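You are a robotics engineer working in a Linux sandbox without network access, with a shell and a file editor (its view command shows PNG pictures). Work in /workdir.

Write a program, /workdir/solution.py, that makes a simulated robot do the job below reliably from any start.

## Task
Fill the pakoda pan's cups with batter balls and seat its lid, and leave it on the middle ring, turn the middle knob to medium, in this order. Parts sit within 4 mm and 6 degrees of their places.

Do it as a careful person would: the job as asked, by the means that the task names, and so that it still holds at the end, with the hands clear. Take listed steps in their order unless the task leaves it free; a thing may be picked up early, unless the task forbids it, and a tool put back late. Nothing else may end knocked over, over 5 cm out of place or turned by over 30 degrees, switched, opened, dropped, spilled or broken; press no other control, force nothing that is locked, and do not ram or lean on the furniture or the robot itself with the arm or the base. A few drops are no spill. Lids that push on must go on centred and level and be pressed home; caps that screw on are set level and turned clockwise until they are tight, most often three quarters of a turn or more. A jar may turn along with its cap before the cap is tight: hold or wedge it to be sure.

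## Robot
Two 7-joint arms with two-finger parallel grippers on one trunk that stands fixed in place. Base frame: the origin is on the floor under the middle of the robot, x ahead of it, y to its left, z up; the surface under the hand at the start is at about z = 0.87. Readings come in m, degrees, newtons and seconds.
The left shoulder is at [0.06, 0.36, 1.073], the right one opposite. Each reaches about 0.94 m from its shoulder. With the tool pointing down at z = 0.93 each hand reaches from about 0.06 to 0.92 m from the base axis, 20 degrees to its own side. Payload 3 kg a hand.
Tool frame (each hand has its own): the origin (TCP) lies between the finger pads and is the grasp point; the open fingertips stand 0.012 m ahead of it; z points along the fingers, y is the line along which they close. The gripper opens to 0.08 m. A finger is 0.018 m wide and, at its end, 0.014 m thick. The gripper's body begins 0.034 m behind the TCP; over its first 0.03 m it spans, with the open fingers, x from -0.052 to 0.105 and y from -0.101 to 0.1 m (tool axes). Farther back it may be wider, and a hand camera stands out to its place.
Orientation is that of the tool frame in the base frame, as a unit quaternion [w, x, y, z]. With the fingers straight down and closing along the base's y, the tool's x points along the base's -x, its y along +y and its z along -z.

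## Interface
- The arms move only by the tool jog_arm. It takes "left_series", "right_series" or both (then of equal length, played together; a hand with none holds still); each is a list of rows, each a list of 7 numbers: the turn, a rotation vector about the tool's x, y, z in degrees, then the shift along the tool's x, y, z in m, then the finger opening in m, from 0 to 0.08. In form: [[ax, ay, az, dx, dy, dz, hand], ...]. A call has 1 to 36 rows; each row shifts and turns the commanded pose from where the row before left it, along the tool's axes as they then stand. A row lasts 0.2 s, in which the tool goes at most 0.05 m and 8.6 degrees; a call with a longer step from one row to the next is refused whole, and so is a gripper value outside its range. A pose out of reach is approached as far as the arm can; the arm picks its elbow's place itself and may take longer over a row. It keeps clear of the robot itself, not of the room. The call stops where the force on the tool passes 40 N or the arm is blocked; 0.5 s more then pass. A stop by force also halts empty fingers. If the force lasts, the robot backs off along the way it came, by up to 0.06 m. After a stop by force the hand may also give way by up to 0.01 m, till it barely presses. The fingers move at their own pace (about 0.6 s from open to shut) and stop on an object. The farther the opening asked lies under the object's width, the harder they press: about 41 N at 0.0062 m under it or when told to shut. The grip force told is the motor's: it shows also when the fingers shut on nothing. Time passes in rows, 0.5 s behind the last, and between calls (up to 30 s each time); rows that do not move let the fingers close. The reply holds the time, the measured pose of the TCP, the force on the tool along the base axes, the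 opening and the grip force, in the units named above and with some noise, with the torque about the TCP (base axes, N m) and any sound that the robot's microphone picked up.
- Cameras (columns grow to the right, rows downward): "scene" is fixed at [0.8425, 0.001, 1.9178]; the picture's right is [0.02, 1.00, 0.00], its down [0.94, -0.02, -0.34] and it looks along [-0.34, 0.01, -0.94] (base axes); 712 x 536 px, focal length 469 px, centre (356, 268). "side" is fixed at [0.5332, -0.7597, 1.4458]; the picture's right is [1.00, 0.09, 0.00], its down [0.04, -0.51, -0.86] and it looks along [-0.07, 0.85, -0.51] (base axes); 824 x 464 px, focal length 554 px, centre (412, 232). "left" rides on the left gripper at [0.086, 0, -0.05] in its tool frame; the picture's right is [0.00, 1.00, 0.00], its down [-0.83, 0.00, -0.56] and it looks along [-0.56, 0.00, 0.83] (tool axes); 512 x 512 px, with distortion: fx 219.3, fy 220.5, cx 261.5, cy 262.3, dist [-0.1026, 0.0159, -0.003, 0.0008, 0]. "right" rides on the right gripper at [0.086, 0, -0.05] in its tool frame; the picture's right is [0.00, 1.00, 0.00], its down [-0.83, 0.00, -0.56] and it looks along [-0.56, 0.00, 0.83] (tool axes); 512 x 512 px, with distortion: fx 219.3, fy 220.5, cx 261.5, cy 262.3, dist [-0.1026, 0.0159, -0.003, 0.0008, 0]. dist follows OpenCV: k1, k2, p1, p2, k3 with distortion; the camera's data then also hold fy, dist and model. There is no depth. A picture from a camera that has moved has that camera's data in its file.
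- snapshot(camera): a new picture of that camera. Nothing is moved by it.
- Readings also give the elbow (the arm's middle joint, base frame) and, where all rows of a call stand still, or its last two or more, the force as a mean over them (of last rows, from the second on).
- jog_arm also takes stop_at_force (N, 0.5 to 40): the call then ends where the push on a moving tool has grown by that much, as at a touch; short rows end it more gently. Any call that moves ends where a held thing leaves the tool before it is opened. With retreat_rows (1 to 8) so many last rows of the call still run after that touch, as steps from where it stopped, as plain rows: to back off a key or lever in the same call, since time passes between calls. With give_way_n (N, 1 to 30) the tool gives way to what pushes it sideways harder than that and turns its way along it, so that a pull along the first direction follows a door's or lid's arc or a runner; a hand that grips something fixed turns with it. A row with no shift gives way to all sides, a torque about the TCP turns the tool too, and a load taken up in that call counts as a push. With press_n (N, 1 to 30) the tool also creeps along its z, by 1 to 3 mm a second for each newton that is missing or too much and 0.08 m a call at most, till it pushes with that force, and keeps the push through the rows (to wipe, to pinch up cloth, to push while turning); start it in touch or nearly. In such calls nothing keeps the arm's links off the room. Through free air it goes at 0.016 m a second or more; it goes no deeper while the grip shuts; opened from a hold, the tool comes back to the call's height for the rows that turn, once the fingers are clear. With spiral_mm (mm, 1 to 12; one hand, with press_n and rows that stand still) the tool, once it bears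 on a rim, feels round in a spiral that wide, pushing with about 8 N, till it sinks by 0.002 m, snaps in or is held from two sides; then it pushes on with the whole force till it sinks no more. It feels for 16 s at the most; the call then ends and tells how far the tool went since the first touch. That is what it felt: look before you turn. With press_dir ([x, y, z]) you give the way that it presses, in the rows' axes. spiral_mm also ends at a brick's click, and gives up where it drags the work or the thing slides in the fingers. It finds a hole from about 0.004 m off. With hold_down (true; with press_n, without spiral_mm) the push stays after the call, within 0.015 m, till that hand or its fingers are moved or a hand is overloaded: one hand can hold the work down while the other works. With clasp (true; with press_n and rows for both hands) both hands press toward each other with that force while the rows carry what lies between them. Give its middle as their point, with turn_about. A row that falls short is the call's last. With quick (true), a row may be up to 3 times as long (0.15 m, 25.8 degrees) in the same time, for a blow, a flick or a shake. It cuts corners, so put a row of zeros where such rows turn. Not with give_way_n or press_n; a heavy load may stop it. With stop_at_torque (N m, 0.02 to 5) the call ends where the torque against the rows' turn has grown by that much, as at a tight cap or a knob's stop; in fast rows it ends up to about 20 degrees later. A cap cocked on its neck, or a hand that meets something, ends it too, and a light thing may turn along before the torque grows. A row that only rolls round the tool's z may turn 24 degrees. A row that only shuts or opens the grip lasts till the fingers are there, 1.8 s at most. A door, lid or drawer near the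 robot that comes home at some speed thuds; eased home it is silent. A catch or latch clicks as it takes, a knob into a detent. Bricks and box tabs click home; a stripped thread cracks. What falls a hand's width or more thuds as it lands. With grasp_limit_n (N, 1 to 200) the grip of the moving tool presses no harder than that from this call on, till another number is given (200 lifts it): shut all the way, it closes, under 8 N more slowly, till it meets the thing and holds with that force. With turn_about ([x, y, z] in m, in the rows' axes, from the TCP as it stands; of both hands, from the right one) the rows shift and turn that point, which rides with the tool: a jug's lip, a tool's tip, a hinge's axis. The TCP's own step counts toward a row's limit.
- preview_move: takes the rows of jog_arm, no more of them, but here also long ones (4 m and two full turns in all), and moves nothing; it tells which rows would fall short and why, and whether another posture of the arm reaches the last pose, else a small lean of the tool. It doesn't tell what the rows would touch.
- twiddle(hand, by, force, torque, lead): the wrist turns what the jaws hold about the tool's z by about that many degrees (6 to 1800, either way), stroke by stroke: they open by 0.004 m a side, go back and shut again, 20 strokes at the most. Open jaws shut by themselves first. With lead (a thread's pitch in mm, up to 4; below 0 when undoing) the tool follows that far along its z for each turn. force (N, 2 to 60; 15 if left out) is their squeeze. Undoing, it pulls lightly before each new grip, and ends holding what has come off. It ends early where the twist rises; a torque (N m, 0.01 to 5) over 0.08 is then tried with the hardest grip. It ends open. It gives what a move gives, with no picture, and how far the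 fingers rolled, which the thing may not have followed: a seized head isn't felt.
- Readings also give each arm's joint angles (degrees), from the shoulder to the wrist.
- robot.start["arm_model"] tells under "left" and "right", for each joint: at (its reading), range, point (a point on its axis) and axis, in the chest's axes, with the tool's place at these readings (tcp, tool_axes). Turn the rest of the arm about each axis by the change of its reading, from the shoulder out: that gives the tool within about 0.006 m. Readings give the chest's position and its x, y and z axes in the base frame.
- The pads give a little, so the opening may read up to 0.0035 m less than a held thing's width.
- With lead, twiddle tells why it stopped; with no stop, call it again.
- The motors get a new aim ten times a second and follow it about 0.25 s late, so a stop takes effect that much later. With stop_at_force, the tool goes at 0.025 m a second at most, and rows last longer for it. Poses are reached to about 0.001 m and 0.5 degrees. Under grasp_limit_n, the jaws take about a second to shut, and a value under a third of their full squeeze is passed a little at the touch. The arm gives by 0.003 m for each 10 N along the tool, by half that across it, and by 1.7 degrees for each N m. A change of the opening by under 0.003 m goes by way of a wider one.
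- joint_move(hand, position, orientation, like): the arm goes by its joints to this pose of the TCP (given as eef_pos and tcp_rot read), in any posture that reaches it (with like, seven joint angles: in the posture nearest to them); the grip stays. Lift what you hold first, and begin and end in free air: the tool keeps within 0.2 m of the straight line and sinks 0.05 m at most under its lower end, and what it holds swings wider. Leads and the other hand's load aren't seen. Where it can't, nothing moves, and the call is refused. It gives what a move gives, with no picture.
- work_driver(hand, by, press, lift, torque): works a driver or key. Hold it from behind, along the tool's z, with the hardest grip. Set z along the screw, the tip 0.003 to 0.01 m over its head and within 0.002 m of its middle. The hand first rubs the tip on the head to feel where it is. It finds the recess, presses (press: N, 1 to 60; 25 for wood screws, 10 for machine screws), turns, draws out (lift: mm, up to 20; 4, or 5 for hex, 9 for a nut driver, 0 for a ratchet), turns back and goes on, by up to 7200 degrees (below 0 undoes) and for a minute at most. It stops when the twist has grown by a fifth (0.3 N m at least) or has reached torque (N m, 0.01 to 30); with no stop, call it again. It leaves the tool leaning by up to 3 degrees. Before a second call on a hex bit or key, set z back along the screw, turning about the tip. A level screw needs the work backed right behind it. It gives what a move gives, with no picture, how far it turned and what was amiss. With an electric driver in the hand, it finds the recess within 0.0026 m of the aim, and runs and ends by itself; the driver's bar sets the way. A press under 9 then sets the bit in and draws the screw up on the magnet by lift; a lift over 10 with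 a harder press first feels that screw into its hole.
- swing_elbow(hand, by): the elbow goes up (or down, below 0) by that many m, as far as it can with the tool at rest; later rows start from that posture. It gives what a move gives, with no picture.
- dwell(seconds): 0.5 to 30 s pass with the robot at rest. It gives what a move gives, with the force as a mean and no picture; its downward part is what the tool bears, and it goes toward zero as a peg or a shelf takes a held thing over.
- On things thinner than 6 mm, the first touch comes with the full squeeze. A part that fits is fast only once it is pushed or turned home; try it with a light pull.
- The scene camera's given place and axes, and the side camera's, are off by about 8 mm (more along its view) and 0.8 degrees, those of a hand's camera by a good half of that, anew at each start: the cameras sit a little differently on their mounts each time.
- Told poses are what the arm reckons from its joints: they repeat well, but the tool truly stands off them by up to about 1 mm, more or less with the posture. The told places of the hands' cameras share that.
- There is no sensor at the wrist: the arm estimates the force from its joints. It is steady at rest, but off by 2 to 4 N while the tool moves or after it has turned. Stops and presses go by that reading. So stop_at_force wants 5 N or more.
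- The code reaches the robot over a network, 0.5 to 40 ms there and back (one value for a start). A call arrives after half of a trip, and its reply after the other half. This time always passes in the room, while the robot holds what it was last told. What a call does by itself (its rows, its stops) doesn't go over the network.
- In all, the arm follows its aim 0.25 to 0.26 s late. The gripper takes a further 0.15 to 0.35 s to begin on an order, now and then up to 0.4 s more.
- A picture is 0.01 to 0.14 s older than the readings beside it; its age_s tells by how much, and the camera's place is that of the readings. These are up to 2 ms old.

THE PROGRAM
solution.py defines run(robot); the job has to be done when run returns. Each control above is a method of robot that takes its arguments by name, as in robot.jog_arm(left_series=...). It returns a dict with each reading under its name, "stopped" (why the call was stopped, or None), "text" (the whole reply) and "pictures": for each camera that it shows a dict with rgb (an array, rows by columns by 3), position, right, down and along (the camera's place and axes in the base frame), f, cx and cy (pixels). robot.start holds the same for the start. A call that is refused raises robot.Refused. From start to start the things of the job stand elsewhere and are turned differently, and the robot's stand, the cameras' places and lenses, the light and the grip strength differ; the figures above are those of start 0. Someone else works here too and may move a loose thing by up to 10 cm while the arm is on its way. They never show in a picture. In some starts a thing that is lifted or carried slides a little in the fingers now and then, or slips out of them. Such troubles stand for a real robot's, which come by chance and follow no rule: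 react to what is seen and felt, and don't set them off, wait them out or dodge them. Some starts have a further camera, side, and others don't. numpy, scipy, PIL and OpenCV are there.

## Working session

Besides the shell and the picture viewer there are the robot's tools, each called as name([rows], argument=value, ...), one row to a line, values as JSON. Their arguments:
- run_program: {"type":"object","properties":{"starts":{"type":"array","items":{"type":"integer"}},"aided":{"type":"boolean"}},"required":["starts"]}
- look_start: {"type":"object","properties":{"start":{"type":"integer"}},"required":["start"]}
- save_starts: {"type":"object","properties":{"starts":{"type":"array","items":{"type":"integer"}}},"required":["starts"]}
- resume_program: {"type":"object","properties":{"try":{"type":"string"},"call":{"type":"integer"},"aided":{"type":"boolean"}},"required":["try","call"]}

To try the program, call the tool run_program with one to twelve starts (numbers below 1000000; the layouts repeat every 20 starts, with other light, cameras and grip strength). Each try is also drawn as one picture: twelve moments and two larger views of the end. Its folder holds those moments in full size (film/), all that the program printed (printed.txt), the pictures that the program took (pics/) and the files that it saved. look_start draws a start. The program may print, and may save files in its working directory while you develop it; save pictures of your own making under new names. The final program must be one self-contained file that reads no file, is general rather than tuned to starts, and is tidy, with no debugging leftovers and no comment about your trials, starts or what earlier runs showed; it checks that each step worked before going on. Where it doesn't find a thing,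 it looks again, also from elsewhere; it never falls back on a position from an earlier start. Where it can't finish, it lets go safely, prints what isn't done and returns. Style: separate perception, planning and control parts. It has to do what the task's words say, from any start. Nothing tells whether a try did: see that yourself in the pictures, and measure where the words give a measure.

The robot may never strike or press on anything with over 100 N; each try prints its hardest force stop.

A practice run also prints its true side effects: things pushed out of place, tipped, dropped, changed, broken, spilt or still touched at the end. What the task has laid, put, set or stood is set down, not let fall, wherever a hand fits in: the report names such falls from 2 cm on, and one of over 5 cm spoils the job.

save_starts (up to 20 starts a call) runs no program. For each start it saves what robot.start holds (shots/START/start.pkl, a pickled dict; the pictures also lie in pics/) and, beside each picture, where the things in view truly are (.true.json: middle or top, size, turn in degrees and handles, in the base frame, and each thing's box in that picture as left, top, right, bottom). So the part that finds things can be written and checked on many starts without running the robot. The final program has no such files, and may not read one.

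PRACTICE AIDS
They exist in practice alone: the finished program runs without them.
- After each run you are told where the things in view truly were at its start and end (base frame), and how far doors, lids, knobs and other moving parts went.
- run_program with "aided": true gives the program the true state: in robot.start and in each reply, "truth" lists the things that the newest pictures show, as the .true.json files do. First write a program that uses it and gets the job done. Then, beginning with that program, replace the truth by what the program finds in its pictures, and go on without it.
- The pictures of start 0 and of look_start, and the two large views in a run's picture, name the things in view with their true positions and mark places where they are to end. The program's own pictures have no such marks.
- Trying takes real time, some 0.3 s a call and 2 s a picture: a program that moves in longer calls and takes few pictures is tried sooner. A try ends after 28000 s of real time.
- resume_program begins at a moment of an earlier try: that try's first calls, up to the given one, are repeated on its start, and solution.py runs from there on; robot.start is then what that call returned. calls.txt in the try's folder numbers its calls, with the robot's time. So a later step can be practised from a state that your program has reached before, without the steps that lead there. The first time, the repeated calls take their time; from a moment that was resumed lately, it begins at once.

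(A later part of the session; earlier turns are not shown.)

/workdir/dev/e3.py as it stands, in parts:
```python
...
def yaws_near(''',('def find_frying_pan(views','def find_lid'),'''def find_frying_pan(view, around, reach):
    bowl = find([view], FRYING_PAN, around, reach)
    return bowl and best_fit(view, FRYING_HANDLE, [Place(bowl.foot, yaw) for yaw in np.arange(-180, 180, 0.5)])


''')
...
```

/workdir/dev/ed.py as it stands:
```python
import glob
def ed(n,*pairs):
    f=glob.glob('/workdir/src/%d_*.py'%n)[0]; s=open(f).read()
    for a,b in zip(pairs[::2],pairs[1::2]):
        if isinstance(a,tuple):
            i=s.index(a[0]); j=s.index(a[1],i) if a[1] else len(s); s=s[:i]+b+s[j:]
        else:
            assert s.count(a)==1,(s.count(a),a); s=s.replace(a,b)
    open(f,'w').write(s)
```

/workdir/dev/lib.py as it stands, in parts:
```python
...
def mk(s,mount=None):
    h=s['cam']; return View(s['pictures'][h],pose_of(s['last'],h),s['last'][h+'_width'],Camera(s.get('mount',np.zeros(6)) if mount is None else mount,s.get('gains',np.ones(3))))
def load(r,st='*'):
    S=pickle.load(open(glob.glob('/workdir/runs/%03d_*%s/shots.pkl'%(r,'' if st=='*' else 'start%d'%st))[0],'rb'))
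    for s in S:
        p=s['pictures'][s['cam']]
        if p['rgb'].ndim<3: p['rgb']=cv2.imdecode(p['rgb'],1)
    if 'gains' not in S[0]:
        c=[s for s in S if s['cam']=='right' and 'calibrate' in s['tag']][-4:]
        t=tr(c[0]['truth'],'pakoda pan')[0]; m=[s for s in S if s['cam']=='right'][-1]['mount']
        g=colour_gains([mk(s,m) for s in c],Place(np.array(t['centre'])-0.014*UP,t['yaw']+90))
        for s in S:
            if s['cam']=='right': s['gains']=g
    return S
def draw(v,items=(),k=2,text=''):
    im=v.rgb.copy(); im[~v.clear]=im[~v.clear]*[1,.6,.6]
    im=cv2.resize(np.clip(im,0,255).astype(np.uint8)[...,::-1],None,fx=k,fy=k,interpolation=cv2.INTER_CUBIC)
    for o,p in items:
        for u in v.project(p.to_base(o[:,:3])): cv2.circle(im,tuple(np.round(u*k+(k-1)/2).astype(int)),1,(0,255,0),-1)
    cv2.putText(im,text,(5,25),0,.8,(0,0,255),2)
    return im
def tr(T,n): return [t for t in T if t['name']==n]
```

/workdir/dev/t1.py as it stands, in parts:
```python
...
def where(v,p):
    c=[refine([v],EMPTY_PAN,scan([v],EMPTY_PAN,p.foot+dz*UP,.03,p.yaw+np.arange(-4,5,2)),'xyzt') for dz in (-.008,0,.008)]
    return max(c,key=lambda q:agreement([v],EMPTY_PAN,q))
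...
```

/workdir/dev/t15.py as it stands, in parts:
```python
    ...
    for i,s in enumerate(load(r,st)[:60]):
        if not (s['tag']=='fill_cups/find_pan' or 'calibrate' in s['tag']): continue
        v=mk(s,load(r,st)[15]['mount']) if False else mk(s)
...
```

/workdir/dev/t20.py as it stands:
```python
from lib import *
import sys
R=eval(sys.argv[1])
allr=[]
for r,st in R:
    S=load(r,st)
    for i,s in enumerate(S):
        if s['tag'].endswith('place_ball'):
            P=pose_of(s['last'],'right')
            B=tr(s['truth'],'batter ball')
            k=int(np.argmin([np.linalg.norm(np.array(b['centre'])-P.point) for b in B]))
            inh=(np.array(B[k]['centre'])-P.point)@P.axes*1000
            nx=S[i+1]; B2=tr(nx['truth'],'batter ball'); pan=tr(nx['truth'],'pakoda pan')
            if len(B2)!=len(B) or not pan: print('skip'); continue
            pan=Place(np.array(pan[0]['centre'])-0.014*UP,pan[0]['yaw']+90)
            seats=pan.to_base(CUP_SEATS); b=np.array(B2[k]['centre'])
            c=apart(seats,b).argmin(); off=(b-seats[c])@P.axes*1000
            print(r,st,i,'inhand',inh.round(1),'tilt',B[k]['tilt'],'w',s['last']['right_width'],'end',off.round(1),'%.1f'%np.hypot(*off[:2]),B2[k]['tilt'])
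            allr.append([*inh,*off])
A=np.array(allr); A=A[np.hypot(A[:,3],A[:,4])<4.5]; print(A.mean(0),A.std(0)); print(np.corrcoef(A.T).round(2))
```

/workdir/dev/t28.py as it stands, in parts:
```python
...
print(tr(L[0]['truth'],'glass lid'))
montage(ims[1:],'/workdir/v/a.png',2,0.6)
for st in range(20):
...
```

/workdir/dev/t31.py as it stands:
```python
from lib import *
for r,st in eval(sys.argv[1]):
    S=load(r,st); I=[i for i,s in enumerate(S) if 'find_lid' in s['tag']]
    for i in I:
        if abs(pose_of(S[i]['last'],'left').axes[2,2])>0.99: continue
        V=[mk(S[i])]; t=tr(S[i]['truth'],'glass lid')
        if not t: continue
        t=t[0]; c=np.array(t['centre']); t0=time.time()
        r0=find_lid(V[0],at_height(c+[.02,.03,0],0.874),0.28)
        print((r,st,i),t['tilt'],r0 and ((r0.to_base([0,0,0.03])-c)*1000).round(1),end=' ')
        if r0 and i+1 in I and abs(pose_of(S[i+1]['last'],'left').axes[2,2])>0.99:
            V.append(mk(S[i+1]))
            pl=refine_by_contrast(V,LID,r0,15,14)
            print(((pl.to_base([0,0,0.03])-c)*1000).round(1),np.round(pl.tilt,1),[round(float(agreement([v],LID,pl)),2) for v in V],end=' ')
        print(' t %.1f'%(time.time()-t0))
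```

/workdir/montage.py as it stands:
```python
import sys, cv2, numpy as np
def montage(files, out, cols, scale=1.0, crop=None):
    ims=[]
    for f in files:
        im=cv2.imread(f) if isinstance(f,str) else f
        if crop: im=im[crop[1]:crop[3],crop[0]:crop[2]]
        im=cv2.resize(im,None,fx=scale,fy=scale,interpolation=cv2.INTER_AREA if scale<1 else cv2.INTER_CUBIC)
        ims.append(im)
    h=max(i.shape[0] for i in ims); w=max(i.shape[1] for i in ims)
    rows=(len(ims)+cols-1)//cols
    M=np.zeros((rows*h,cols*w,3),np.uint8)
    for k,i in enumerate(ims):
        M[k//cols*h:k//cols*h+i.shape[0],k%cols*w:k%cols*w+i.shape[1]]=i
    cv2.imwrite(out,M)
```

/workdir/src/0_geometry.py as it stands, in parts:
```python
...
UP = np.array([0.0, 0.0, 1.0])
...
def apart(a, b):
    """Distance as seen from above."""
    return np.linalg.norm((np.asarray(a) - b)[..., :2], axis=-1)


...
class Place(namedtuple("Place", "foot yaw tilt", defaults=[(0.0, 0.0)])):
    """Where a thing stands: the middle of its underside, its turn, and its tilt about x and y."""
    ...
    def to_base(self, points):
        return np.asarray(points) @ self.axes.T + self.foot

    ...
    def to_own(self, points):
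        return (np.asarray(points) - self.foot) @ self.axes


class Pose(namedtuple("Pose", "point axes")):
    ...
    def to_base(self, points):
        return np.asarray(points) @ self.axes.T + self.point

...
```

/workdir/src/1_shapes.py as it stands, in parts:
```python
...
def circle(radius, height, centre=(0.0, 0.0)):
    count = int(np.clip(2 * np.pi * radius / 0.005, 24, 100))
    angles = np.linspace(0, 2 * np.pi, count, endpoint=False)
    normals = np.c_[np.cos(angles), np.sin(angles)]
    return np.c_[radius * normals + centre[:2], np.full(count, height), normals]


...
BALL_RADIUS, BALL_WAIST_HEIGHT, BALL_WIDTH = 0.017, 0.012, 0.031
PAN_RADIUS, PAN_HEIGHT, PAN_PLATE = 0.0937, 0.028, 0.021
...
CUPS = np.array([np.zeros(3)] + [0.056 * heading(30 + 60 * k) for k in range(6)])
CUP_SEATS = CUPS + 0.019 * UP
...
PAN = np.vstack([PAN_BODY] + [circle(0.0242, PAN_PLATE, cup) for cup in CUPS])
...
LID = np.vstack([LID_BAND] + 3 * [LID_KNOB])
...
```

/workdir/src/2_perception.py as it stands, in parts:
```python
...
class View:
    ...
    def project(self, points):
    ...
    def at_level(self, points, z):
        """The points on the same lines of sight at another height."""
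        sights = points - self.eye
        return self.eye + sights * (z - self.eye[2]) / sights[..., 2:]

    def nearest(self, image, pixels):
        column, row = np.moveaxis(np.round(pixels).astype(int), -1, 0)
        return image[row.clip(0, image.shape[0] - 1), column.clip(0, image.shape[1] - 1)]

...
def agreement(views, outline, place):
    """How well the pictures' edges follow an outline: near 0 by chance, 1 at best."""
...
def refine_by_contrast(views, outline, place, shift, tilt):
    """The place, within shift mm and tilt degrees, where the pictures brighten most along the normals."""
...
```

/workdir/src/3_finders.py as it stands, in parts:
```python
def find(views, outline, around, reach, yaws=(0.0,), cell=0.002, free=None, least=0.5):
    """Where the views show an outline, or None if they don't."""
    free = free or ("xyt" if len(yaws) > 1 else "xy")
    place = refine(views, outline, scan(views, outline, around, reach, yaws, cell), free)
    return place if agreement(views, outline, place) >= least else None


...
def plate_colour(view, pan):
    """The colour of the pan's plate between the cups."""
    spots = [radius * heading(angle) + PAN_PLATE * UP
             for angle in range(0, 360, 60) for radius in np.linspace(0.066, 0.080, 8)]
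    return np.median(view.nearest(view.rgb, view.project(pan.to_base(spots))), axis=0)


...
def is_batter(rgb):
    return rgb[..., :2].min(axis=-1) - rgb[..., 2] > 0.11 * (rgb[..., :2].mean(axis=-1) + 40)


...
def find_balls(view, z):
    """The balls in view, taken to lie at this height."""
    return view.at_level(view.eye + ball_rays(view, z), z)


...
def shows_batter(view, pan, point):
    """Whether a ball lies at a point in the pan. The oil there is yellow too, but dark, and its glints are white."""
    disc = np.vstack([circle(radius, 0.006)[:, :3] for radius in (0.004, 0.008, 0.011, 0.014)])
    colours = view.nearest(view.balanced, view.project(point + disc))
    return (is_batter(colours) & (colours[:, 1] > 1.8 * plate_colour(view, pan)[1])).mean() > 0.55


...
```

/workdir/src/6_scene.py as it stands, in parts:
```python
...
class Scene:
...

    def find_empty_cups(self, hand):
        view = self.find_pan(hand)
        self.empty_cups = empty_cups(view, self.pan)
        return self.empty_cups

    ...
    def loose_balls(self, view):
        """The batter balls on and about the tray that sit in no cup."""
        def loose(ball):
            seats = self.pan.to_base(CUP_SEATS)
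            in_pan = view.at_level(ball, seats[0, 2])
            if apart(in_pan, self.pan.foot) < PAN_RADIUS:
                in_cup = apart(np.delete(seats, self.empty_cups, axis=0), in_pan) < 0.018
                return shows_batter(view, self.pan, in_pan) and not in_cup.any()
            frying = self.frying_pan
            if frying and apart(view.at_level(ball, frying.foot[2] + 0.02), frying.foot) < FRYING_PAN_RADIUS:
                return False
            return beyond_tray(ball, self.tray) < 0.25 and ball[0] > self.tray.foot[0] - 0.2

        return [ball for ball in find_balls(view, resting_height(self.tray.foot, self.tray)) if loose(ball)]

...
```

```bash
cd /workdir/dev && sed -i 's/pl=refine_by_contrast(V,LID,r0,15,14)/pl=refine_by_contrast(V,LID,Place(V[0].at_level(r0.foot,0.874+0.015),0.),21,16)/' t31.py && python3 t31.py "[(17,4),(17,1),(17,7),(17,10),(15,2),(15,13),(15,1),(15,12),(15,14),(15,16),(15,18),(15,19),(15,20),(15,31)]"
```

```text
(17, 4, 40) 0 [-0.7 -0.7 -2.1] [-1.4 -0.3 -1.5] [ 0.4 -0.8] [0.78, 0.76]  t 2.3
(17, 4, 42) 11 [ 0.7 -2.4 14.9]  t 1.0
(17, 4, 43) 11 [  0.2 -10.7  -9.9]  t 1.4
(17, 4, 44) 11 [  0.5   3.7 -17.3] [-2.6 -0.4  0.8] [-9.4  7. ] [0.57, 0.48]  t 1.8
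(17, 4, 46) 11 [  0.6   5.  -19.1] [-2.4 -0.1  0.2] [-8.9  6.9] [0.53, 0.43]  t 2.1
(17, 4, 48) 11 [  0.6   4.5 -17.4] [-2.4 -0.4  0.8] [-9.2  6.9] [0.54, 0.43]  t 3.4
(17, 1, 37) 0 [ 1.4  1.1 -0.3] [ 0.8  0.6 -0.3] [ 0.6 -0.2] [0.78, 0.79]  t 2.5
(17, 1, 39) 0 [ 0.4  0.9 -1.5] [ 0.1  1.2 -1.1] [ 0.5 -0.8] [0.83, 0.78]  t 2.7
(17, 1, 42) 0 [4.1 0.3 7.4] [-0.4 -0.8 -1. ] [ 1.1 -1.8] [0.82, 0.79]  t 2.6
(17, 7, 40) 0 [ 0.3  0.7 -1.7] [ 0.   0.5 -1.1] [ 0.1 -0.6] [0.77, 0.79]  t 2.4
(17, 7, 42) 14 [  0.4  -4.  -12.7]  t 0.9
(17, 7, 43) 14 [ -0.8 -12.9  -5.2] [-1.3 -0.3  0.5] [-11.   -2.7] [0.68, 0.6]  t 2.2
(17, 7, 45) 14 [ 0.3 -9.8 -0.7] [-1.3 -0.3  0.5] [-11.1  -2.2] [0.77, 0.63]  t 2.0
(17, 7, 48) 0 [ 1.4 -2.4  7.4] [-1.1 -0.1 -1.3] [ 0. -1.] [0.79, 0.82]  t 3.9
(17, 10, 39) 0 [ 0.4 -0.3 -1.2] [ 0.1 -0.   1. ] [0.6 0.2] [0.76, 0.73]  t 2.3
(17, 10, 42) 0 [ 2.6 -2.9  8.2] [-0.8 -1.  -0.9] [ 0.1 -1.3] [0.81, 0.84]  t 2.9
(15, 2, 44) 0 [-1.3  0.8 -1.6] [-1.3  0.3 -0.8] [ 0.6 -0.4] [0.83, 0.75]  t 1.8
(15, 2, 47) 0 [-0.8  0.3  0.4] [-2.   0.3 -0.9] [ 0.1 -1.4] [0.78, 0.8]  t 1.9
(15, 13, 47) 0 [-1.8  0.6 -1.3] [-2.   0.  -1.6] [ 0.6 -0.1] [0.87, 0.78]  t 1.6
(15, 13, 50) 0 [-3.2 -0.4  6.4] [-1.6  1.  -1.7] [-0.4 -1.3] [0.78, 0.84]  t 1.7
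(15, 1, 36) 0 [1.6 0.4 1.8] [0.7 0.2 0.3] [ 0.6 -0.2] [0.74, 0.77]  t 1.5
(15, 1, 39) 0 [1.1 1.8 5. ] [-0.3 -0.4 -0.3] [ 0.6 -1.5] [0.78, 0.79]  t 1.6
(15, 12, 39) 0 [ 0.6 -0.6 -0.6] [-0.5 -0.5 -1.4] [ 0.5 -0.7] [0.83, 0.74]  t 1.6
(15, 12, 42) 0 [2.1 1.5 6.1] [-1.  -2.2 -1.9] [ 1.3 -1.6] [0.82, 0.72]  t 1.6
(15, 14, 36) 0 [ 0.5 -1.2  2.2] [-0.3 -0.7  0.9] [0.6 0.1] [0.74, 0.75]  t 1.7
(15, 14, 39) 0 [ 3.4 -0.6  8. ] [-1.1 -0.8 -0.4] [ 0.1 -1.6] [0.84, 0.8]  t 1.5
(15, 16, 36) 0 [ 0.4  1.4 -1.3] [ 0.3  1.  -0.3] [0.8 0. ] [0.78, 0.74]  t 1.8
(15, 16, 39) 0 [-2.8  0.5  7.3] [-1.7 -0.5 -1.3] [ 1.6 -1.8] [0.74, 0.75]  t 2.0
(15, 18, 36) 0 [-0.2  0.5 -0.2] [-0.7  0.1 -0.8] [ 0.4 -0.3] [0.81, 0.75]  t 2.1
(15, 18, 39) 0 [ 0.1 -0.1  0.6] [-0.9 -1.5 -1. ] [ 1.4 -1.1] [0.73, 0.67]  t 1.5
(15, 19, 36) 0 [-1.   0.5 -1.1] [-1.6  0.6 -0.9] [ 0.3 -0.6] [0.77, 0.8]  t 1.6
(15, 19, 39) 0 [ 0.9 -2.5  7.9] [-2.5  0.2 -0.8] [-0.3 -1.6] [0.8, 0.78]  t 1.4
(15, 20, 36) 0 [ 0.1  0.4 -0.8] [-0.2 -0.1 -1. ] [1. 0.] [0.86, 0.81]  t 1.5
(15, 20, 39) 0 [ 0.4  0.2 -0.3] [-1.3 -1.  -1.7] [ 1.4 -1.5] [0.82, 0.72]  t 1.5
(15, 31, 36) 0 [-0.5 -0.1 -1.2] [-0.7 -0.3 -0.5] [0.7 0.3] [0.83, 0.78]  t 1.2
(15, 31, 39) 0 [-1.6  0.4  0.9] [-2.2 -0.5 -1.2] [ 0.7 -1.1] [0.84, 0.79]  t 1.0
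```

```bash
cd /workdir/dev && python3 - <<'E'
from ed import ed
ed(6,'''            lid = refine_by_contrast(views, LID, self.lid, shift=15, tilt=14)
            if all(agreement([view], LID, lid) > 0.45 for view in views):''','''            halfway_up = Place(above.at_level(self.lid.foot, self.pan.foot[2] + 0.015), 0.0)
            lid = refine_by_contrast(views, LID, halfway_up, shift=21, tilt=16)
            if all(agreement([view], LID, lid) > 0.38 for view in views):''')
E
cat > t32.py <<'E'
from lib import *
S=load(17,9)
for i,s in enumerate(S): print(i,s['n'],s['tag'].replace('fill_cups/',''),end=' | ')
I=[i for i,s in enumerate(S) if 'find_empty_cups' in s['tag']]
ims=[]
for i in I:
    pan=tr(S[i]['truth'],'pakoda pan')[0]; pan=Place(np.array(pan['centre'])-0.014*UP,pan['yaw']+90)
    print('\n',i,[(tuple((pan.to_own(np.array(b['centre']))*1000).round().astype(int).tolist()),b['tilt']) for b in tr(S[i]['truth'],'batter ball')])
    ims.append(draw(mk(S[i]),k=2,text=str(i))[250:800,250:800])
cv2.imwrite('/workdir/v/a.png',np.hstack(ims[-3:]))
E
python3 t32.py
```

```text
0 3 survey/calibrate | 1 5 survey/calibrate | 2 7 survey/calibrate | 3 9 survey/calibrate | 4 11 survey/calibrate | 5 13 survey/find_frying_pan | 6 16 survey/calibrate | 7 18 survey/calibrate | 8 20 survey/calibrate | 9 22 survey/calibrate | 10 24 survey/calibrate | 11 26 survey | 12 28 find_empty_cups/find_pan | 13 30 find_loose_balls | 14 32 pick_ball | 15 34 pick_ball | 16 38 place_ball | 17 44 pick_ball | 18 46 pick_ball | 19 50 place_ball | 20 56 pick_ball | 21 58 pick_ball | 22 62 place_ball | 23 68 pick_ball | 24 70 pick_ball | 25 74 place_ball | 26 80 pick_ball | 27 82 pick_ball | 28 86 place_ball | 29 92 pick_ball | 30 94 pick_ball | 31 99 find_empty_cups/find_pan | 32 101 find_loose_balls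 | 33 103 pick_ball | 34 105 pick_ball | 35 110 find_empty_cups/find_pan | 36 112 find_loose_balls | 37 114 find_loose_balls | 38 116 find_loose_balls | 39 118 find_loose_balls | 40 120 find_loose_balls | 
 12 [((-34, -185, 14), 0), ((85, -185, 14), 0), ((-68, -251, 14), 0), ((-7, -295, 14), 0), ((-74, -401, 10), 0), ((39, -381, 10), 0), ((94, -315, 14), 0)]

 31 [((-1, -1, 19), 0), ((49, 30, 19), 0), ((1, 55, 19), 0), ((-48, 27, 19), 0), ((-74, -401, 10), 0), ((-6, 33, 37), 44), ((-47, -29, 19), 0)]

 35 [((-1, -1, 19), 0), ((49, 30, 19), 0), ((4, 60, 19), 0), ((-48, 27, 19), 0), ((-4, -55, 16), 135), ((0, 36, 35), 45), ((-48, -29, 19), 0)]
```

View /workdir/v/a.png

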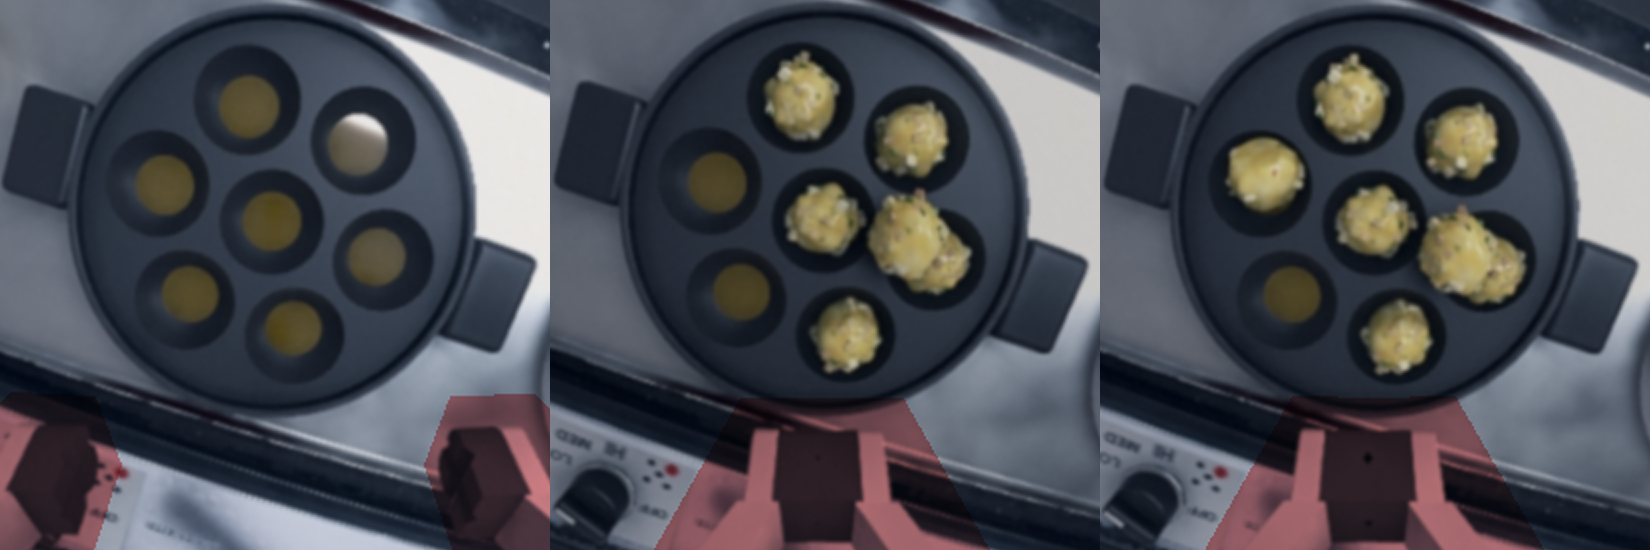

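```bash
cd /workdir/dev && cat > t33.py <<'E'
from lib import *
import re,os
R=[(int(m[1]),int(m[2])) for m in (re.match(r'(\d+)_start(\d+)',d) for d in sorted(os.listdir('/workdir/runs'))) if m and int(m[1])>=13 and os.path.exists('/workdir/runs/'+m[0]+'/shots.pkl')]
out=[]
for r,st in R:
    S=load(r,st)
    for i,s in enumerate(S):
        if 'find_empty_cups' in s['tag'] and tr(s['truth'],'pakoda pan'):
            out.append((r,st,i,s))
pickle.dump(out,open('/workdir/dev/tops.pkl','wb')); print(len(out))
E
python3 t33.py; cat > t34.py <<'E'
from lib import *
A=[]
for r,st,i,s in pickle.load(open('tops.pkl','rb')):
    v=mk(s); t=tr(s['truth'],'pakoda pan')[0]; tp=Place(np.array(t['centre'])-0.014*UP,t['yaw']+90)
    pan=find([v],PAN,tp.foot,0.006,yaws_near(tp.yaw,4),least=0.6)
    if not pan: continue
    seats=pan.to_base(CUP_SEATS); ts=Place(tp.foot,pan.yaw).to_base(CUP_SEATS)
    B=np.array([b['centre'] for b in tr(s['truth'],'batter ball')]).reshape(-1,3); B=B[apart(B,tp.foot)<0.09]
    F=find_balls(v,seats[0,2]); F=np.array([f for f in F if apart(f,pan.foot)<PAN_RADIUS and shows_batter(v,pan,f)]).reshape(-1,3)
    if len(F)!=len(B): print('count',r,st,i,len(F),len(B))
    for f in F:
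        b=B[apart(B,f).argmin()]; c=apart(seats,f).argmin()
        e,tt=(f-seats[c])[:2]*1000,(b-ts[c])[:2]*1000
        A.append([*(e-tt),np.hypot(*e),np.hypot(*tt)])
        if max(A[-1][2:])>3.6: print(r,st,i,c,e.round(1),tt.round(1),'%.1f %.1f'%tuple(A[-1][2:]),b[2]-tp.foot[2])
A=np.array(A); print(len(A),A.mean(0),A.std(0),np.percentile(A[:,2:],[50,90,99],axis=0))
E
python3 t34.py
```

```text
Traceback (most recent call last):
  File "/workdir/dev/t33.py", line 6, in <module>
    S=load(r,st)
  File "/workdir/dev/lib.py", line 15, in load
    if 'gains' not in S[0]:
                      ~^^^
IndexError: list index out of range
Traceback (most recent call last):
  File "/workdir/dev/t34.py", line 3, in <module>
    for r,st,i,s in pickle.load(open('tops.pkl','rb')):
                                ~~~~^^^^^^^^^^^^^^^^^
FileNotFoundError: [Errno 2] No such file or directory: 'tops.pkl'
```

```bash
cd /workdir/dev && sed -i "s/if 'gains' not in S\[0\]:/if S and 'gains' not in S[0]:/" lib.py && python3 t33.py && python3 t34.py
```

```text
61
14 11 35 5 [-0.1  5.9] [0.7 5. ] 5.9 5.0 0.02300000000000002
15 2 35 4 [-2.4  1.2] [-3.6 -0.9] 2.7 3.7 0.019000000000000017
15 2 35 3 [-3.7  1.1] [-2.4  0.1] 3.9 2.4 0.019000000000000017
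15 2 43 4 [-2.2  1.1] [-3.6 -0.9] 2.5 3.7 0.019000000000000017
17 1 16 6 [2.6 0.7] [ 6.3 -1.3] 2.7 6.4 0.019000000000000017
17 1 36 6 [2.5 0.5] [ 6.3 -1.4] 2.6 6.4 0.019000000000000017
count 17 10 21 1 2
17 4 28 6 [ -9.6 -34.7] [-12.3 -34.6] 36.0 36.7 0.03500000000000003
17 7 22 5 [-38.8 -14. ] [-39.9  -8. ] 41.3 40.7 0.038000000000000034
count 17 9 31 5 6
17 9 31 2 [ -4.5 -15.3] [ -5.8 -23. ] 15.9 23.7 0.03700000000000003
count 17 9 35 6 7
17 9 35 2 [  0.9 -12.9] [  0.2 -20. ] 13.0 20.0 0.03500000000000003
17 9 35 5 [-5.2  0.8] [-4.2  1. ] 5.3 4.3 0.016000000000000014
210 [-0.2469  0.8299  2.0253  2.2422] [0.9553 1.1811 3.9208 4.2028] [[ 1.3598  1.4874]
 [ 3.0058  3.0303]
 [15.6794 23.3808]]
```

```bash
cd /workdir && python3 - <<'E'
import json,glob
T=json.load(open(glob.glob('/workdir/shots/3/pics/*scene*.true.json')[0])); T=T if isinstance(T,list) else T.get('things',T)
seen=set()
for t in T:
    if t['name'] not in seen: seen.add(t['name']); print(t)
E
cd dev; python3 t20.py "[(15,13),(15,2),(13,6)]"
```

```text
{'name': 'middle ring', 'top': [0.894, 0.054, 0.916], 'size': [0.17, 0.17], 'yaw': -90.0}
{'name': 'pakoda pan', 'centre': [0.457, 0.115, 0.888], 'size': [0.256, 0.189, 0.029], 'yaw': -90.0, 'tilt': 0, 'foot_top_z': [0.874, 0.903], 'box': [302, 176, 399, 301]}
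{'name': 'batter ball', 'centre': [0.422, -0.07, 0.888], 'size': [0.034, 0.033, 0.028], 'yaw': -90.0, 'tilt': 0, 'foot_top_z': [0.874, 0.902], 'box': [285, 305, 304, 326]}
{'name': 'glass lid', 'centre': [0.455, 0.37, 0.904], 'size': [0.177, 0.177, 0.06], 'yaw': -90.0, 'tilt': 0, 'foot_top_z': [0.874, 0.934], 'box': [359, 96, 417, 172]}
{'name': 'middle knob', 'centre': [0.638, -0.156, 0.904], 'handles': [[0.638, -0.156, 0.908]], 'moves': 'turns', 'axis': [0.0, 0.0, 1.0], 'pivot': [0.638, -0.156, 0.891], 'now': 0.0, 'shut_open': [0.0, 160.0], 'box': [368, 395, 390, 417]}
{'name': 'pakoda', 'centre': [0.748, 0.248, 0.933], 'size': [0.036, 0.032, 0.025], 'yaw': 43.0, 'tilt': 0, 'foot_top_z': [0.92, 0.945], 'box': [512, 222, 527, 236]}
{'name': 'frying pan', 'centre': [0.754, 0.224, 0.948], 'size': [0.37, 0.205, 0.065], 'yaw': -114.0, 'tilt': 0, 'foot_top_z': [0.916, 0.981], 'handles': [[0.709, 0.122, 0.968]], 'box': [446, 158, 611, 307]}
{'name': 'long steel tray', 'centre': [0.457, 0.115, 0.876], 'size': [0.73, 0.225, 0.012], 'yaw': -90.0, 'tilt': 0, 'foot_top_z': [0.87, 0.882], 'box': [219, 97, 445, 435]}
{'name': 'front left knob', 'centre': [0.638, 0.0, 0.904], 'handles': [[0.638, 0.0, 0.908]], 'moves': 'turns', 'axis': [0.0, 0.0, 1.0], 'pivot': [0.638, 0.0, 0.891], 'now': 160.0, 'shut_open': [0.0, 160.0], 'box': [402, 318, 423, 339]}
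15 13 16 inhand [-0.  -0.3  9.9] tilt 0 w 0.0308 end [0. 0. 0.] 0.0 0
15 13 19 inhand [-0.  -0.5  9.3] tilt 4 w 0.0319 end [ 1.3  0.7 -0. ] 1.5 0
15 13 22 inhand [-1.   0.   8.4] tilt 1 w 0.0327 end [-1.  0. -0.] 1.0 0
15 13 25 inhand [-1.6 -0.   7.9] tilt 1 w 0.0331 end [-0.9 -0.6 -0. ] 1.1 0
15 13 36 inhand [-1.1  1.3 11.7] tilt 118 w 0.03 end [0.4 0.2 0. ] 0.5 119
15 13 39 inhand [-1.3  1.3  8.2] tilt 1 w 0.0308 end [-2.  2. -0.] 2.8 0
15 13 45 inhand [ 0.2 -1.8  9.9] tilt 1 w 0.03 end [ 1.1 -3.   0. ] 3.2 0
15 2 16 inhand [-1.4 -1.1  8. ] tilt 1 w 0.0306 end [0. 0. 0.] 0.0 0
15 2 19 inhand [ 0.3 -1.2  8.9] tilt 3 w 0.0319 end [-0.6  2.   0. ] 2.1 0
15 2 25 inhand [ 0.7 -0.3  9.2] tilt 1 w 0.033 end [-1.  1.  0.] 1.4 0
15 2 28 inhand [ 2.4 -0.3  7.2] tilt 0 w 0.0304 end [ 2.2 -1.3  0. ] 2.5 3
15 2 31 inhand [ 2.1 -0.2  9.8] tilt 1 w 0.0319 end [3.5 0.9 0. ] 3.6 0
15 2 39 inhand [-1.3  0.4  8.4] tilt 1 w 0.0319 end [-2.  1.  0.] 2.2 0
15 2 42 inhand [ 1.1 -2.4  7.7] tilt 1 w 0.0308 end [ 2.2 -1.3  0. ] 2.5 0
13 6 16 inhand [ 0.5 -1.3  8.5] tilt 0 w 0.0323 end [ 0.5 -0.9  0. ] 1.0 0
13 6 23 inhand [-0.9 -1.6  9.1] tilt 1 w 0.0304 end [-0.3 -1.5 -0. ] 1.5 0
13 6 26 inhand [ 0.2 -2.   8.7] tilt 1 w 0.0304 end [-0. -2. -0.] 2.0 0
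13 6 29 inhand [ 0.1 -0.8  9.5] tilt 2 w 0.0323 end [-0.8  0.7 -0. ] 1.0 0
13 6 32 inhand [ 0.1 -0.4  8.5] tilt 0 w 0.0317 end [ 0.4 -0.7 -0. ] 0.9 0
13 6 43 inhand [-1.   0.4  8.1] tilt 0 w 0.0333 end [-1.  0.  0.] 1.0 0
13 6 46 inhand [-1.2  0.2  9.3] tilt 10 w 0.03 end [-1.8  0.9 -0. ] 2.0 0
[-0.1415 -0.5098  8.8685  0.0113 -0.0843  0.0028] [1.0945 0.9671 0.9634 1.4052 1.2456 0.0059]
[[ 1.   -0.4  -0.07  0.77 -0.2   0.64]
 [-0.4   1.    0.21 -0.41  0.62 -0.19]
 [-0.07  0.21  1.    0.09  0.11 -0.25]
 [ 0.77 -0.41  0.09  1.   -0.39  0.47]
 [-0.2   0.62  0.11 -0.39  1.   -0.11]
 [ 0.64 -0.19 -0.25  0.47 -0.11  1.  ]]
```

```bash
cd /workdir/dev && cat > t35.py <<'E'
from lib import *
def balls_in_pan(view, pan, R=17, pen=1.0, W=1.0):
    steps = np.arange(-100, 101) / 1000
    spots = np.dstack([*np.meshgrid(steps, steps), np.full((len(steps),) * 2, CUP_SEATS[0, 2])])
    colours = view.nearest(view.balanced, view.project(pan.to_base(spots)))
    batter = is_batter(colours) & (colours[..., 1] > 1.8 * plate_colour(view, pan)[1]) & (apart(spots, 0) < PAN_RADIUS)
    off_cups = apart(spots[..., None, :], CUPS).min(axis=-1)
    disc = np.clip(R + .5 - 1000*apart(spots, 0),0,1)[75:-75,75:-75]; disc/=disc.sum()
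    worth = np.where(batter, 1.0 + W*(off_cups > 0.025), -pen)
    balls = []
    while True:
        merit = cv2.filter2D(worth, -1, disc)
        best = np.unravel_index(merit.argmax(), merit.shape)
        if merit[best] < 0.0:
            return balls,merit[best]
        worth[batter & (apart(spots, spots[best]) < BALL_RADIUS + 0.003)] = 0
        ball = pan.to_base(spots[best])
        balls.append((view.at_level(ball, ball[2] + 0.016 * (off_cups[best] > 0.010)),merit[best]))
        if len(balls)>8: return balls,0
D=[]
for r,st,i,s in pickle.load(open('tops.pkl','rb')):
    v=mk(s); t=tr(s['truth'],'pakoda pan')[0]; tp=Place(np.array(t['centre'])-0.014*UP,t['yaw']+90)
    pan=find([v],PAN,tp.foot,0.006,yaws_near(tp.yaw,4),least=0.6)
    if pan: D.append((r,st,i,s,v,tp,pan))
for kw in (dict(R=17,pen=.3),dict(R=18,pen=.3),dict(R=16,pen=.5),dict(R=19,pen=.2)):
  A=[];rest=[]
  for r,st,i,s,v,tp,pan in D:
    seats=pan.to_base(CUP_SEATS); ts=Place(tp.foot,pan.yaw).to_base(CUP_SEATS)
    B=np.array([b['centre'] for b in tr(s['truth'],'batter ball')]).reshape(-1,3); B=B[apart(B,tp.foot)<0.09]
    F,m=balls_in_pan(v,pan,**kw); rest.append(m)
    if len(F)!=len(B): print('count',r,st,i,len(F),len(B),[round(f[1],2) for f in F],m)
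    for f,m in F[:len(B)]:
        b=B[apart(B,f).argmin()]; c=apart(seats,f).argmin()
        e,tt=(f-seats[c])[:2]*1000,(b-ts[c])[:2]*1000
        A.append([*(e-tt),np.hypot(*e),np.hypot(*tt),m])
        if max(A[-1][2:4])>3.6: print(r,st,i,c,e.round(1),tt.round(1),'%.1f %.1f %.2f'%tuple(A[-1][2:]))
  A=np.array(A); N=A[A[:,3]<5]; print(kw,len(A),N.mean(0),N.std(0),np.sort(A[:,4])[:5],np.sort(rest)[-5:])
E
python3 t35.py
```

```text
14 11 35 5 [-0.9  5. ] [0.7 5. ] 5.1 5.0 0.85
14 5 38 4 [-3.5  2.1] [-1.8  0.7] 4.0 1.9 0.71
14 5 38 2 [0.1 4. ] [0.6 3. ] 4.0 3.1 0.65
14 8 38 4 [-1.6  4. ] [-0.9  1.7] 4.3 2.0 0.76
15 13 28 2 [-2.  4.] [-0.4  1. ] 4.5 1.1 0.72
15 13 32 2 [-2.  4.] [-0.4  1. ] 4.5 1.1 0.71
15 13 46 1 [-1.5  4. ] [-1.7  0.3] 4.3 1.7 0.76
15 19 35 3 [-2.5  3. ] [-2.   1.2] 3.9 2.3 0.78
15 2 35 1 [0.5 4. ] [-0.4  1.9] 4.0 1.9 0.79
15 2 35 3 [-4.5  2. ] [-2.4  0.1] 4.9 2.4 0.74
15 2 35 2 [-2.  3.] [-0.9  1. ] 3.6 1.3 0.72
15 2 35 4 [-2.5  1. ] [-3.6 -0.9] 2.7 3.7 0.72
15 2 43 4 [-2.5  1. ] [-3.6 -0.9] 2.7 3.7 0.76
15 2 43 1 [0.5 4. ] [-0.4  1.9] 4.0 1.9 0.73
15 2 43 2 [-2.  3.] [-0.9  1. ] 3.6 1.3 0.71
15 2 43 3 [-3.5  2. ] [-2.4  0.1] 4.0 2.4 0.65
15 31 35 0 [1.1 4. ] [1. 2.] 4.1 2.2 0.77
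17 1 16 6 [5.5 1. ] [ 6.3 -1.3] 5.6 6.4 0.71
17 1 36 6 [5.5 1. ] [ 6.3 -1.4] 5.6 6.4 0.74
count 17 10 21 4 2 [np.float64(1.28), np.float64(0.72), np.float64(0.14), np.float64(0.09)] -0.06428580102527753
17 10 21 1 [24.1 -2.4] [ -7.4 -15.8] 24.2 17.4 1.28
17 16 35 0 [-1.  4.] [-1.  2.] 4.1 2.2 0.71
17 4 28 5 [35.2 -5.9] [36.4 -7. ] 35.7 37.1 1.82
17 7 22 4 [  8.8 -34.2] [  9.1 -35.2] 35.3 36.4 1.37
17 9 31 2 [ -6.8 -18.6] [ -5.8 -23. ] 19.8 23.7 1.16
17 9 35 2 [ -0.4 -15.8] [  0.2 -20. ] 15.8 20.0 1.03
17 9 35 5 [-6.  -0.1] [-4.2  1. ] 6.0 4.3 0.83
17 9 35 2 [1.9 3. ] [4.2 4. ] 3.6 5.8 0.32
{'R': 17, 'pen': 0.3} 213 [-0.2272  1.1198  1.7353  1.634   0.73  ] [1.0075 1.0453 1.0491 0.854  0.0684] [0.3198 0.3243 0.4959 0.5149 0.5215] [-0.0324 -0.032  -0.0176 -0.005  -0.0048]
14 11 35 5 [-0.9  5. ] [0.7 5. ] 5.1 5.0 0.75
14 5 38 4 [-4.4  2.1] [-1.8  0.7] 4.9 1.9 0.61
14 8 38 4 [-1.6  4. ] [-0.9  1.7] 4.3 2.0 0.66
15 13 28 2 [-2.  5.] [-0.4  1. ] 5.4 1.1 0.62
15 13 32 2 [-2.  3.] [-0.4  1. ] 3.6 1.1 0.61
15 13 46 2 [-2.  4.] [-0.4  1. ] 4.5 1.1 0.63
15 18 35 3 [-0.5  4. ] [ 0.5 -0. ] 4.0 0.5 0.65
15 19 35 3 [-3.4  4.1] [-2.   1.2] 5.3 2.3 0.68
15 2 35 1 [0.5 4. ] [-0.4  1.9] 4.0 1.9 0.69
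15 2 35 3 [-4.5  1. ] [-2.4  0.1] 4.6 2.4 0.64
15 2 35 4 [-2.5  1. ] [-3.6 -0.9] 2.7 3.7 0.62
15 2 35 2 [-3.  3.] [-0.9  1. ] 4.2 1.3 0.62
15 2 43 4 [-2.5  1. ] [-3.6 -0.9] 2.7 3.7 0.67
15 2 43 1 [1.5 5. ] [-0.4  1.9] 5.2 1.9 0.63
15 2 43 2 [-2.  3.] [-0.9  1. ] 3.6 1.3 0.61
15 2 43 3 [-4.5  1. ] [-2.4  0.1] 4.6 2.4 0.55
17 1 16 6 [6.5 1. ] [ 6.3 -1.3] 6.6 6.4 0.61
17 1 36 6 [5.5 1. ] [ 6.3 -1.4] 5.6 6.4 0.63
count 17 10 21 4 2 [np.float64(1.19), np.float64(0.62), np.float64(0.12), np.float64(0.05)] -0.08491813202768733
17 10 21 1 [25.  -2.4] [ -7.4 -15.8] 25.1 17.4 1.19
17 16 35 0 [-2.  4.] [-1.  2.] 4.5 2.2 0.60
17 4 28 6 [-12.6 -32.6] [-12.3 -34.6] 34.9 36.7 1.67
17 7 22 4 [  9.8 -35.1] [  9.1 -35.2] 36.4 36.4 1.24
17 9 31 2 [ -5.9 -17.6] [ -5.8 -23. ] 18.6 23.7 1.12
17 9 35 2 [ -0.4 -14.9] [  0.2 -20. ] 14.9 20.0 1.00
17 9 35 5 [-7.  -0.2] [-4.2  1. ] 7.0 4.3 0.72
17 9 35 2 [2. 2.] [4.2 4. ] 2.8 5.8 0.25
{'R': 18, 'pen': 0.3} 213 [-0.2989  1.0408  1.9024  1.634   0.6278] [1.3527 1.4511 1.0994 0.854  0.0636] [0.2409 0.2469 0.4231 0.4329 0.4487] [-0.0584 -0.0566 -0.0361 -0.0136 -0.0129]
14 11 35 5 [0.1 5. ] [0.7 5. ] 5.0 5.0 0.93
14 5 38 4 [-3.5  2.1] [-1.8  0.7] 4.0 1.9 0.79
14 5 38 2 [0.1 4. ] [0.6 3. ] 4.0 3.1 0.71
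15 13 28 2 [-2.  3.] [-0.4  1. ] 3.6 1.1 0.79
15 13 46 2 [-2.  3.] [-0.4  1. ] 3.6 1.1 0.80
15 19 35 3 [-3.5  3.1] [-2.   1.2] 4.6 2.3 0.87
15 2 35 1 [0.5 4. ] [-0.4  1.9] 4.0 1.9 0.87
15 2 35 3 [-4.5  2. ] [-2.4  0.1] 4.9 2.4 0.81
15 2 35 4 [-3.5  1. ] [-3.6 -0.9] 3.6 3.7 0.78
15 2 43 1 [-0.5  5. ] [-0.4  1.9] 5.0 1.9 0.82
15 2 43 4 [-3.5  1. ] [-3.6 -0.9] 3.6 3.7 0.82
15 2 43 3 [-3.5  2. ] [-2.4  0.1] 4.0 2.4 0.71
17 1 16 6 [5.5 1. ] [ 6.3 -1.3] 5.6 6.4 0.78
17 1 36 6 [5.5 0. ] [ 6.3 -1.4] 5.5 6.4 0.82
count 17 10 21 3 2 [np.float64(1.34), np.float64(0.8), np.float64(0.15)] -0.05237514022434714
17 10 21 1 [24.1 -3.4] [ -7.4 -15.8] 24.4 17.4 1.34
17 16 35 0 [-1.  4.] [-1.  2.] 4.1 2.2 0.79
17 4 28 5 [35.2 -5.9] [36.4 -7. ] 35.7 37.1 1.93
17 4 28 2 [-2.  3.] [-0.4  0. ] 3.6 0.4 0.59
17 7 22 4 [  9.8 -34.2] [  9.1 -35.2] 35.5 36.4 1.42
17 9 31 2 [ -6.8 -18.6] [ -5.8 -23. ] 19.8 23.7 1.18
17 9 35 2 [ -1.3 -16.7] [  0.2 -20. ] 16.8 20.0 1.05
17 9 35 5 [-6.  -0.1] [-4.2  1. ] 6.0 4.3 0.91
17 9 35 2 [2.9 4.1] [4.2 4. ] 5.0 5.8 0.40
{'R': 16, 'pen': 0.5} 213 [-0.3824  1.2613  1.8257  1.634   0.8056] [0.9099 0.9279 1.0731 0.854  0.0798] [0.3644 0.3996 0.4975 0.5097 0.5617] [-0.022  -0.0204 -0.0083 -0.0013 -0.0008]
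14 11 35 5 [0.1 5. ] [0.7 5. ] 5.0 5.0 0.67
14 11 35 6 [-3.5  2. ] [-1.2  0.6] 4.0 1.3 0.61
14 5 38 4 [-4.5  0.1] [-1.8  0.7] 4.5 1.9 0.56
14 8 38 4 [-1.6  4. ] [-0.9  1.7] 4.3 2.0 0.60
14 9 35 6 [-3.5 -2.1] [-1.1 -1. ] 4.0 1.5 0.64
15 13 28 2 [-3.  4.] [-0.4  1. ] 5.0 1.1 0.56
15 13 32 2 [-3.  2.] [-0.4  1. ] 3.6 1.1 0.56
15 13 46 1 [0.5 4. ] [-1.7  0.3] 4.0 1.7 0.59
15 16 35 1 [0.5 4. ] [0.2 3.5] 4.0 3.5 0.58
15 16 35 2 [-1.  4.] [0.4 1. ] 4.1 1.1 0.52
15 19 35 3 [-3.5  3.1] [-2.   1.2] 4.6 2.3 0.61
15 2 35 1 [1.5 4. ] [-0.4  1.9] 4.3 1.9 0.62
15 2 35 3 [-5.5  2. ] [-2.4  0.1] 5.9 2.4 0.58
15 2 35 4 [-1.5  1. ] [-3.6 -0.9] 1.8 3.7 0.56
15 2 43 4 [-1.5  1. ] [-3.6 -0.9] 1.8 3.7 0.60
15 2 43 1 [-0.5  4. ] [-0.4  1.9] 4.0 1.9 0.57
15 2 43 2 [-3.  4.] [-0.9  1. ] 5.0 1.3 0.56
15 2 43 3 [-4.5 -0. ] [-2.4  0.1] 4.5 2.4 0.51
15 20 35 2 [0.8 4. ] [-0.9  0.3] 4.1 1.0 0.62
15 31 35 5 [-4.   0.1] [-0.1 -0. ] 4.0 0.1 0.65
17 1 16 6 [6.5 0. ] [ 6.3 -1.3] 6.5 6.4 0.55
17 1 36 6 [4.5 0. ] [ 6.3 -1.4] 4.5 6.4 0.57
17 1 36 3 [0.5 4. ] [-1.3  1.4] 4.0 1.9 0.51
count 17 10 21 4 2 [np.float64(1.14), np.float64(0.56), np.float64(0.12), np.float64(0.1)] -0.06355411197535081
17 10 21 1 [24.1 -2.4] [ -7.4 -15.8] 24.2 17.4 1.14
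17 10 38 5 [-2.9 -2.1] [-1.1 -1. ] 3.6 1.5 0.59
17 16 35 0 [-3.  3.] [-1.  2.] 4.2 2.2 0.55
17 4 28 6 [-12.6 -31.7] [-12.3 -34.6] 34.1 36.7 1.52
17 4 28 2 [-4. -1.] [-0.4  0. ] 4.1 0.4 0.42
17 4 39 4 [-3.5 -2. ] [-2.3 -0.4] 4.0 2.3 0.53
17 7 22 4 [  8.8 -35.1] [  9.1 -35.2] 36.2 36.4 1.14
count 17 9 31 7 6 [np.float64(1.08), np.float64(0.58), np.float64(0.57), np.float64(0.49), np.float64(0.47), np.float64(0.2), np.float64(0.0)] -0.015356508444873074
17 9 31 2 [ -5.9 -16.7] [ -5.8 -23. ] 17.7 23.7 1.08
17 9 31 2 [-1.9 -3. ] [ 1.2 -1. ] 3.6 1.5 0.20
count 17 9 35 8 7 [np.float64(0.96), np.float64(0.64), np.float64(0.58), np.float64(0.56), np.float64(0.52), np.float64(0.52), np.float64(0.2), np.float64(0.01)] -0.015725311458746394
17 9 35 2 [ -0.4 -13.9] [  0.2 -20. ] 14.0 20.0 0.96
17 9 35 5 [-8.  -0.2] [-4.2  1. ] 8.0 4.3 0.64
17 9 35 3 [-0.4 -4. ] [ 1.1 -0.9] 4.0 1.4 0.52
17 9 35 2 [2. 1.] [4.2 4. ] 2.2 5.8 0.20
{'R': 19, 'pen': 0.2} 213 [-0.5677  0.6014  2.1144  1.634   0.5692] [1.6099 1.5964 1.2062 0.854  0.0547] [0.1965 0.2005 0.4025 0.4068 0.4216] [-0.055  -0.0538 -0.0386 -0.0157 -0.0154]
```

```bash
cd /workdir/dev && cat > t36.py <<'E'
from lib import *
ims=[]
for r,st,i,s in pickle.load(open('tops.pkl','rb')):
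    if (r,st,i) not in [(15,2,35),(17,10,21),(15,13,28)]: continue
    v=mk(s); t=tr(s['truth'],'pakoda pan')[0]; tp=Place(np.array(t['centre'])-0.014*UP,t['yaw']+90)
    pan=find([v],PAN,tp.foot,0.006,yaws_near(tp.yaw,4),least=0.6); print((pan.foot-tp.foot)*1000, v.eye-pan.foot)
    steps = np.arange(-100, 100.1,0.4) / 1000
    spots = np.dstack([*np.meshgrid(steps, steps), np.full((len(steps),) * 2, CUP_SEATS[0, 2])])
    c = cv2.remap(v.balanced.astype(np.float32), v.project(pan.to_base(spots)).astype(np.float32),None,cv2.INTER_CUBIC)
    a=is_batter(c); b=c[...,1]>1.8*plate_colour(v,pan)[1]
    im=c.clip(0,255).astype(np.uint8)[...,::-1].copy(); m=np.dstack([0*a,a*255,b*255]).astype(np.uint8)
    for bb in tr(s['truth'],'batter ball'):
        q=pan.to_own(np.array(bb['centre'])+pan.foot-tp.foot)
        for k in (im,m): cv2.circle(k,tuple(((q[:2]+.1)/.0004).round().astype(int).tolist()),40,(255,0,0),1)
    ims.append(np.vstack([im,m]))
cv2.imwrite('/workdir/v/a.png',np.hstack(ims))
E
python3 t36.py
```

```text
[-0.5127  0.0227  0.    ] [-0.0068 -0.0042  0.2222]
[-1.1072  1.3968  0.    ] [-0.0093 -0.0025  0.2303]
[-0.661  -1.0237  0.    ] [-0.0087 -0.0045  0.2352]
```

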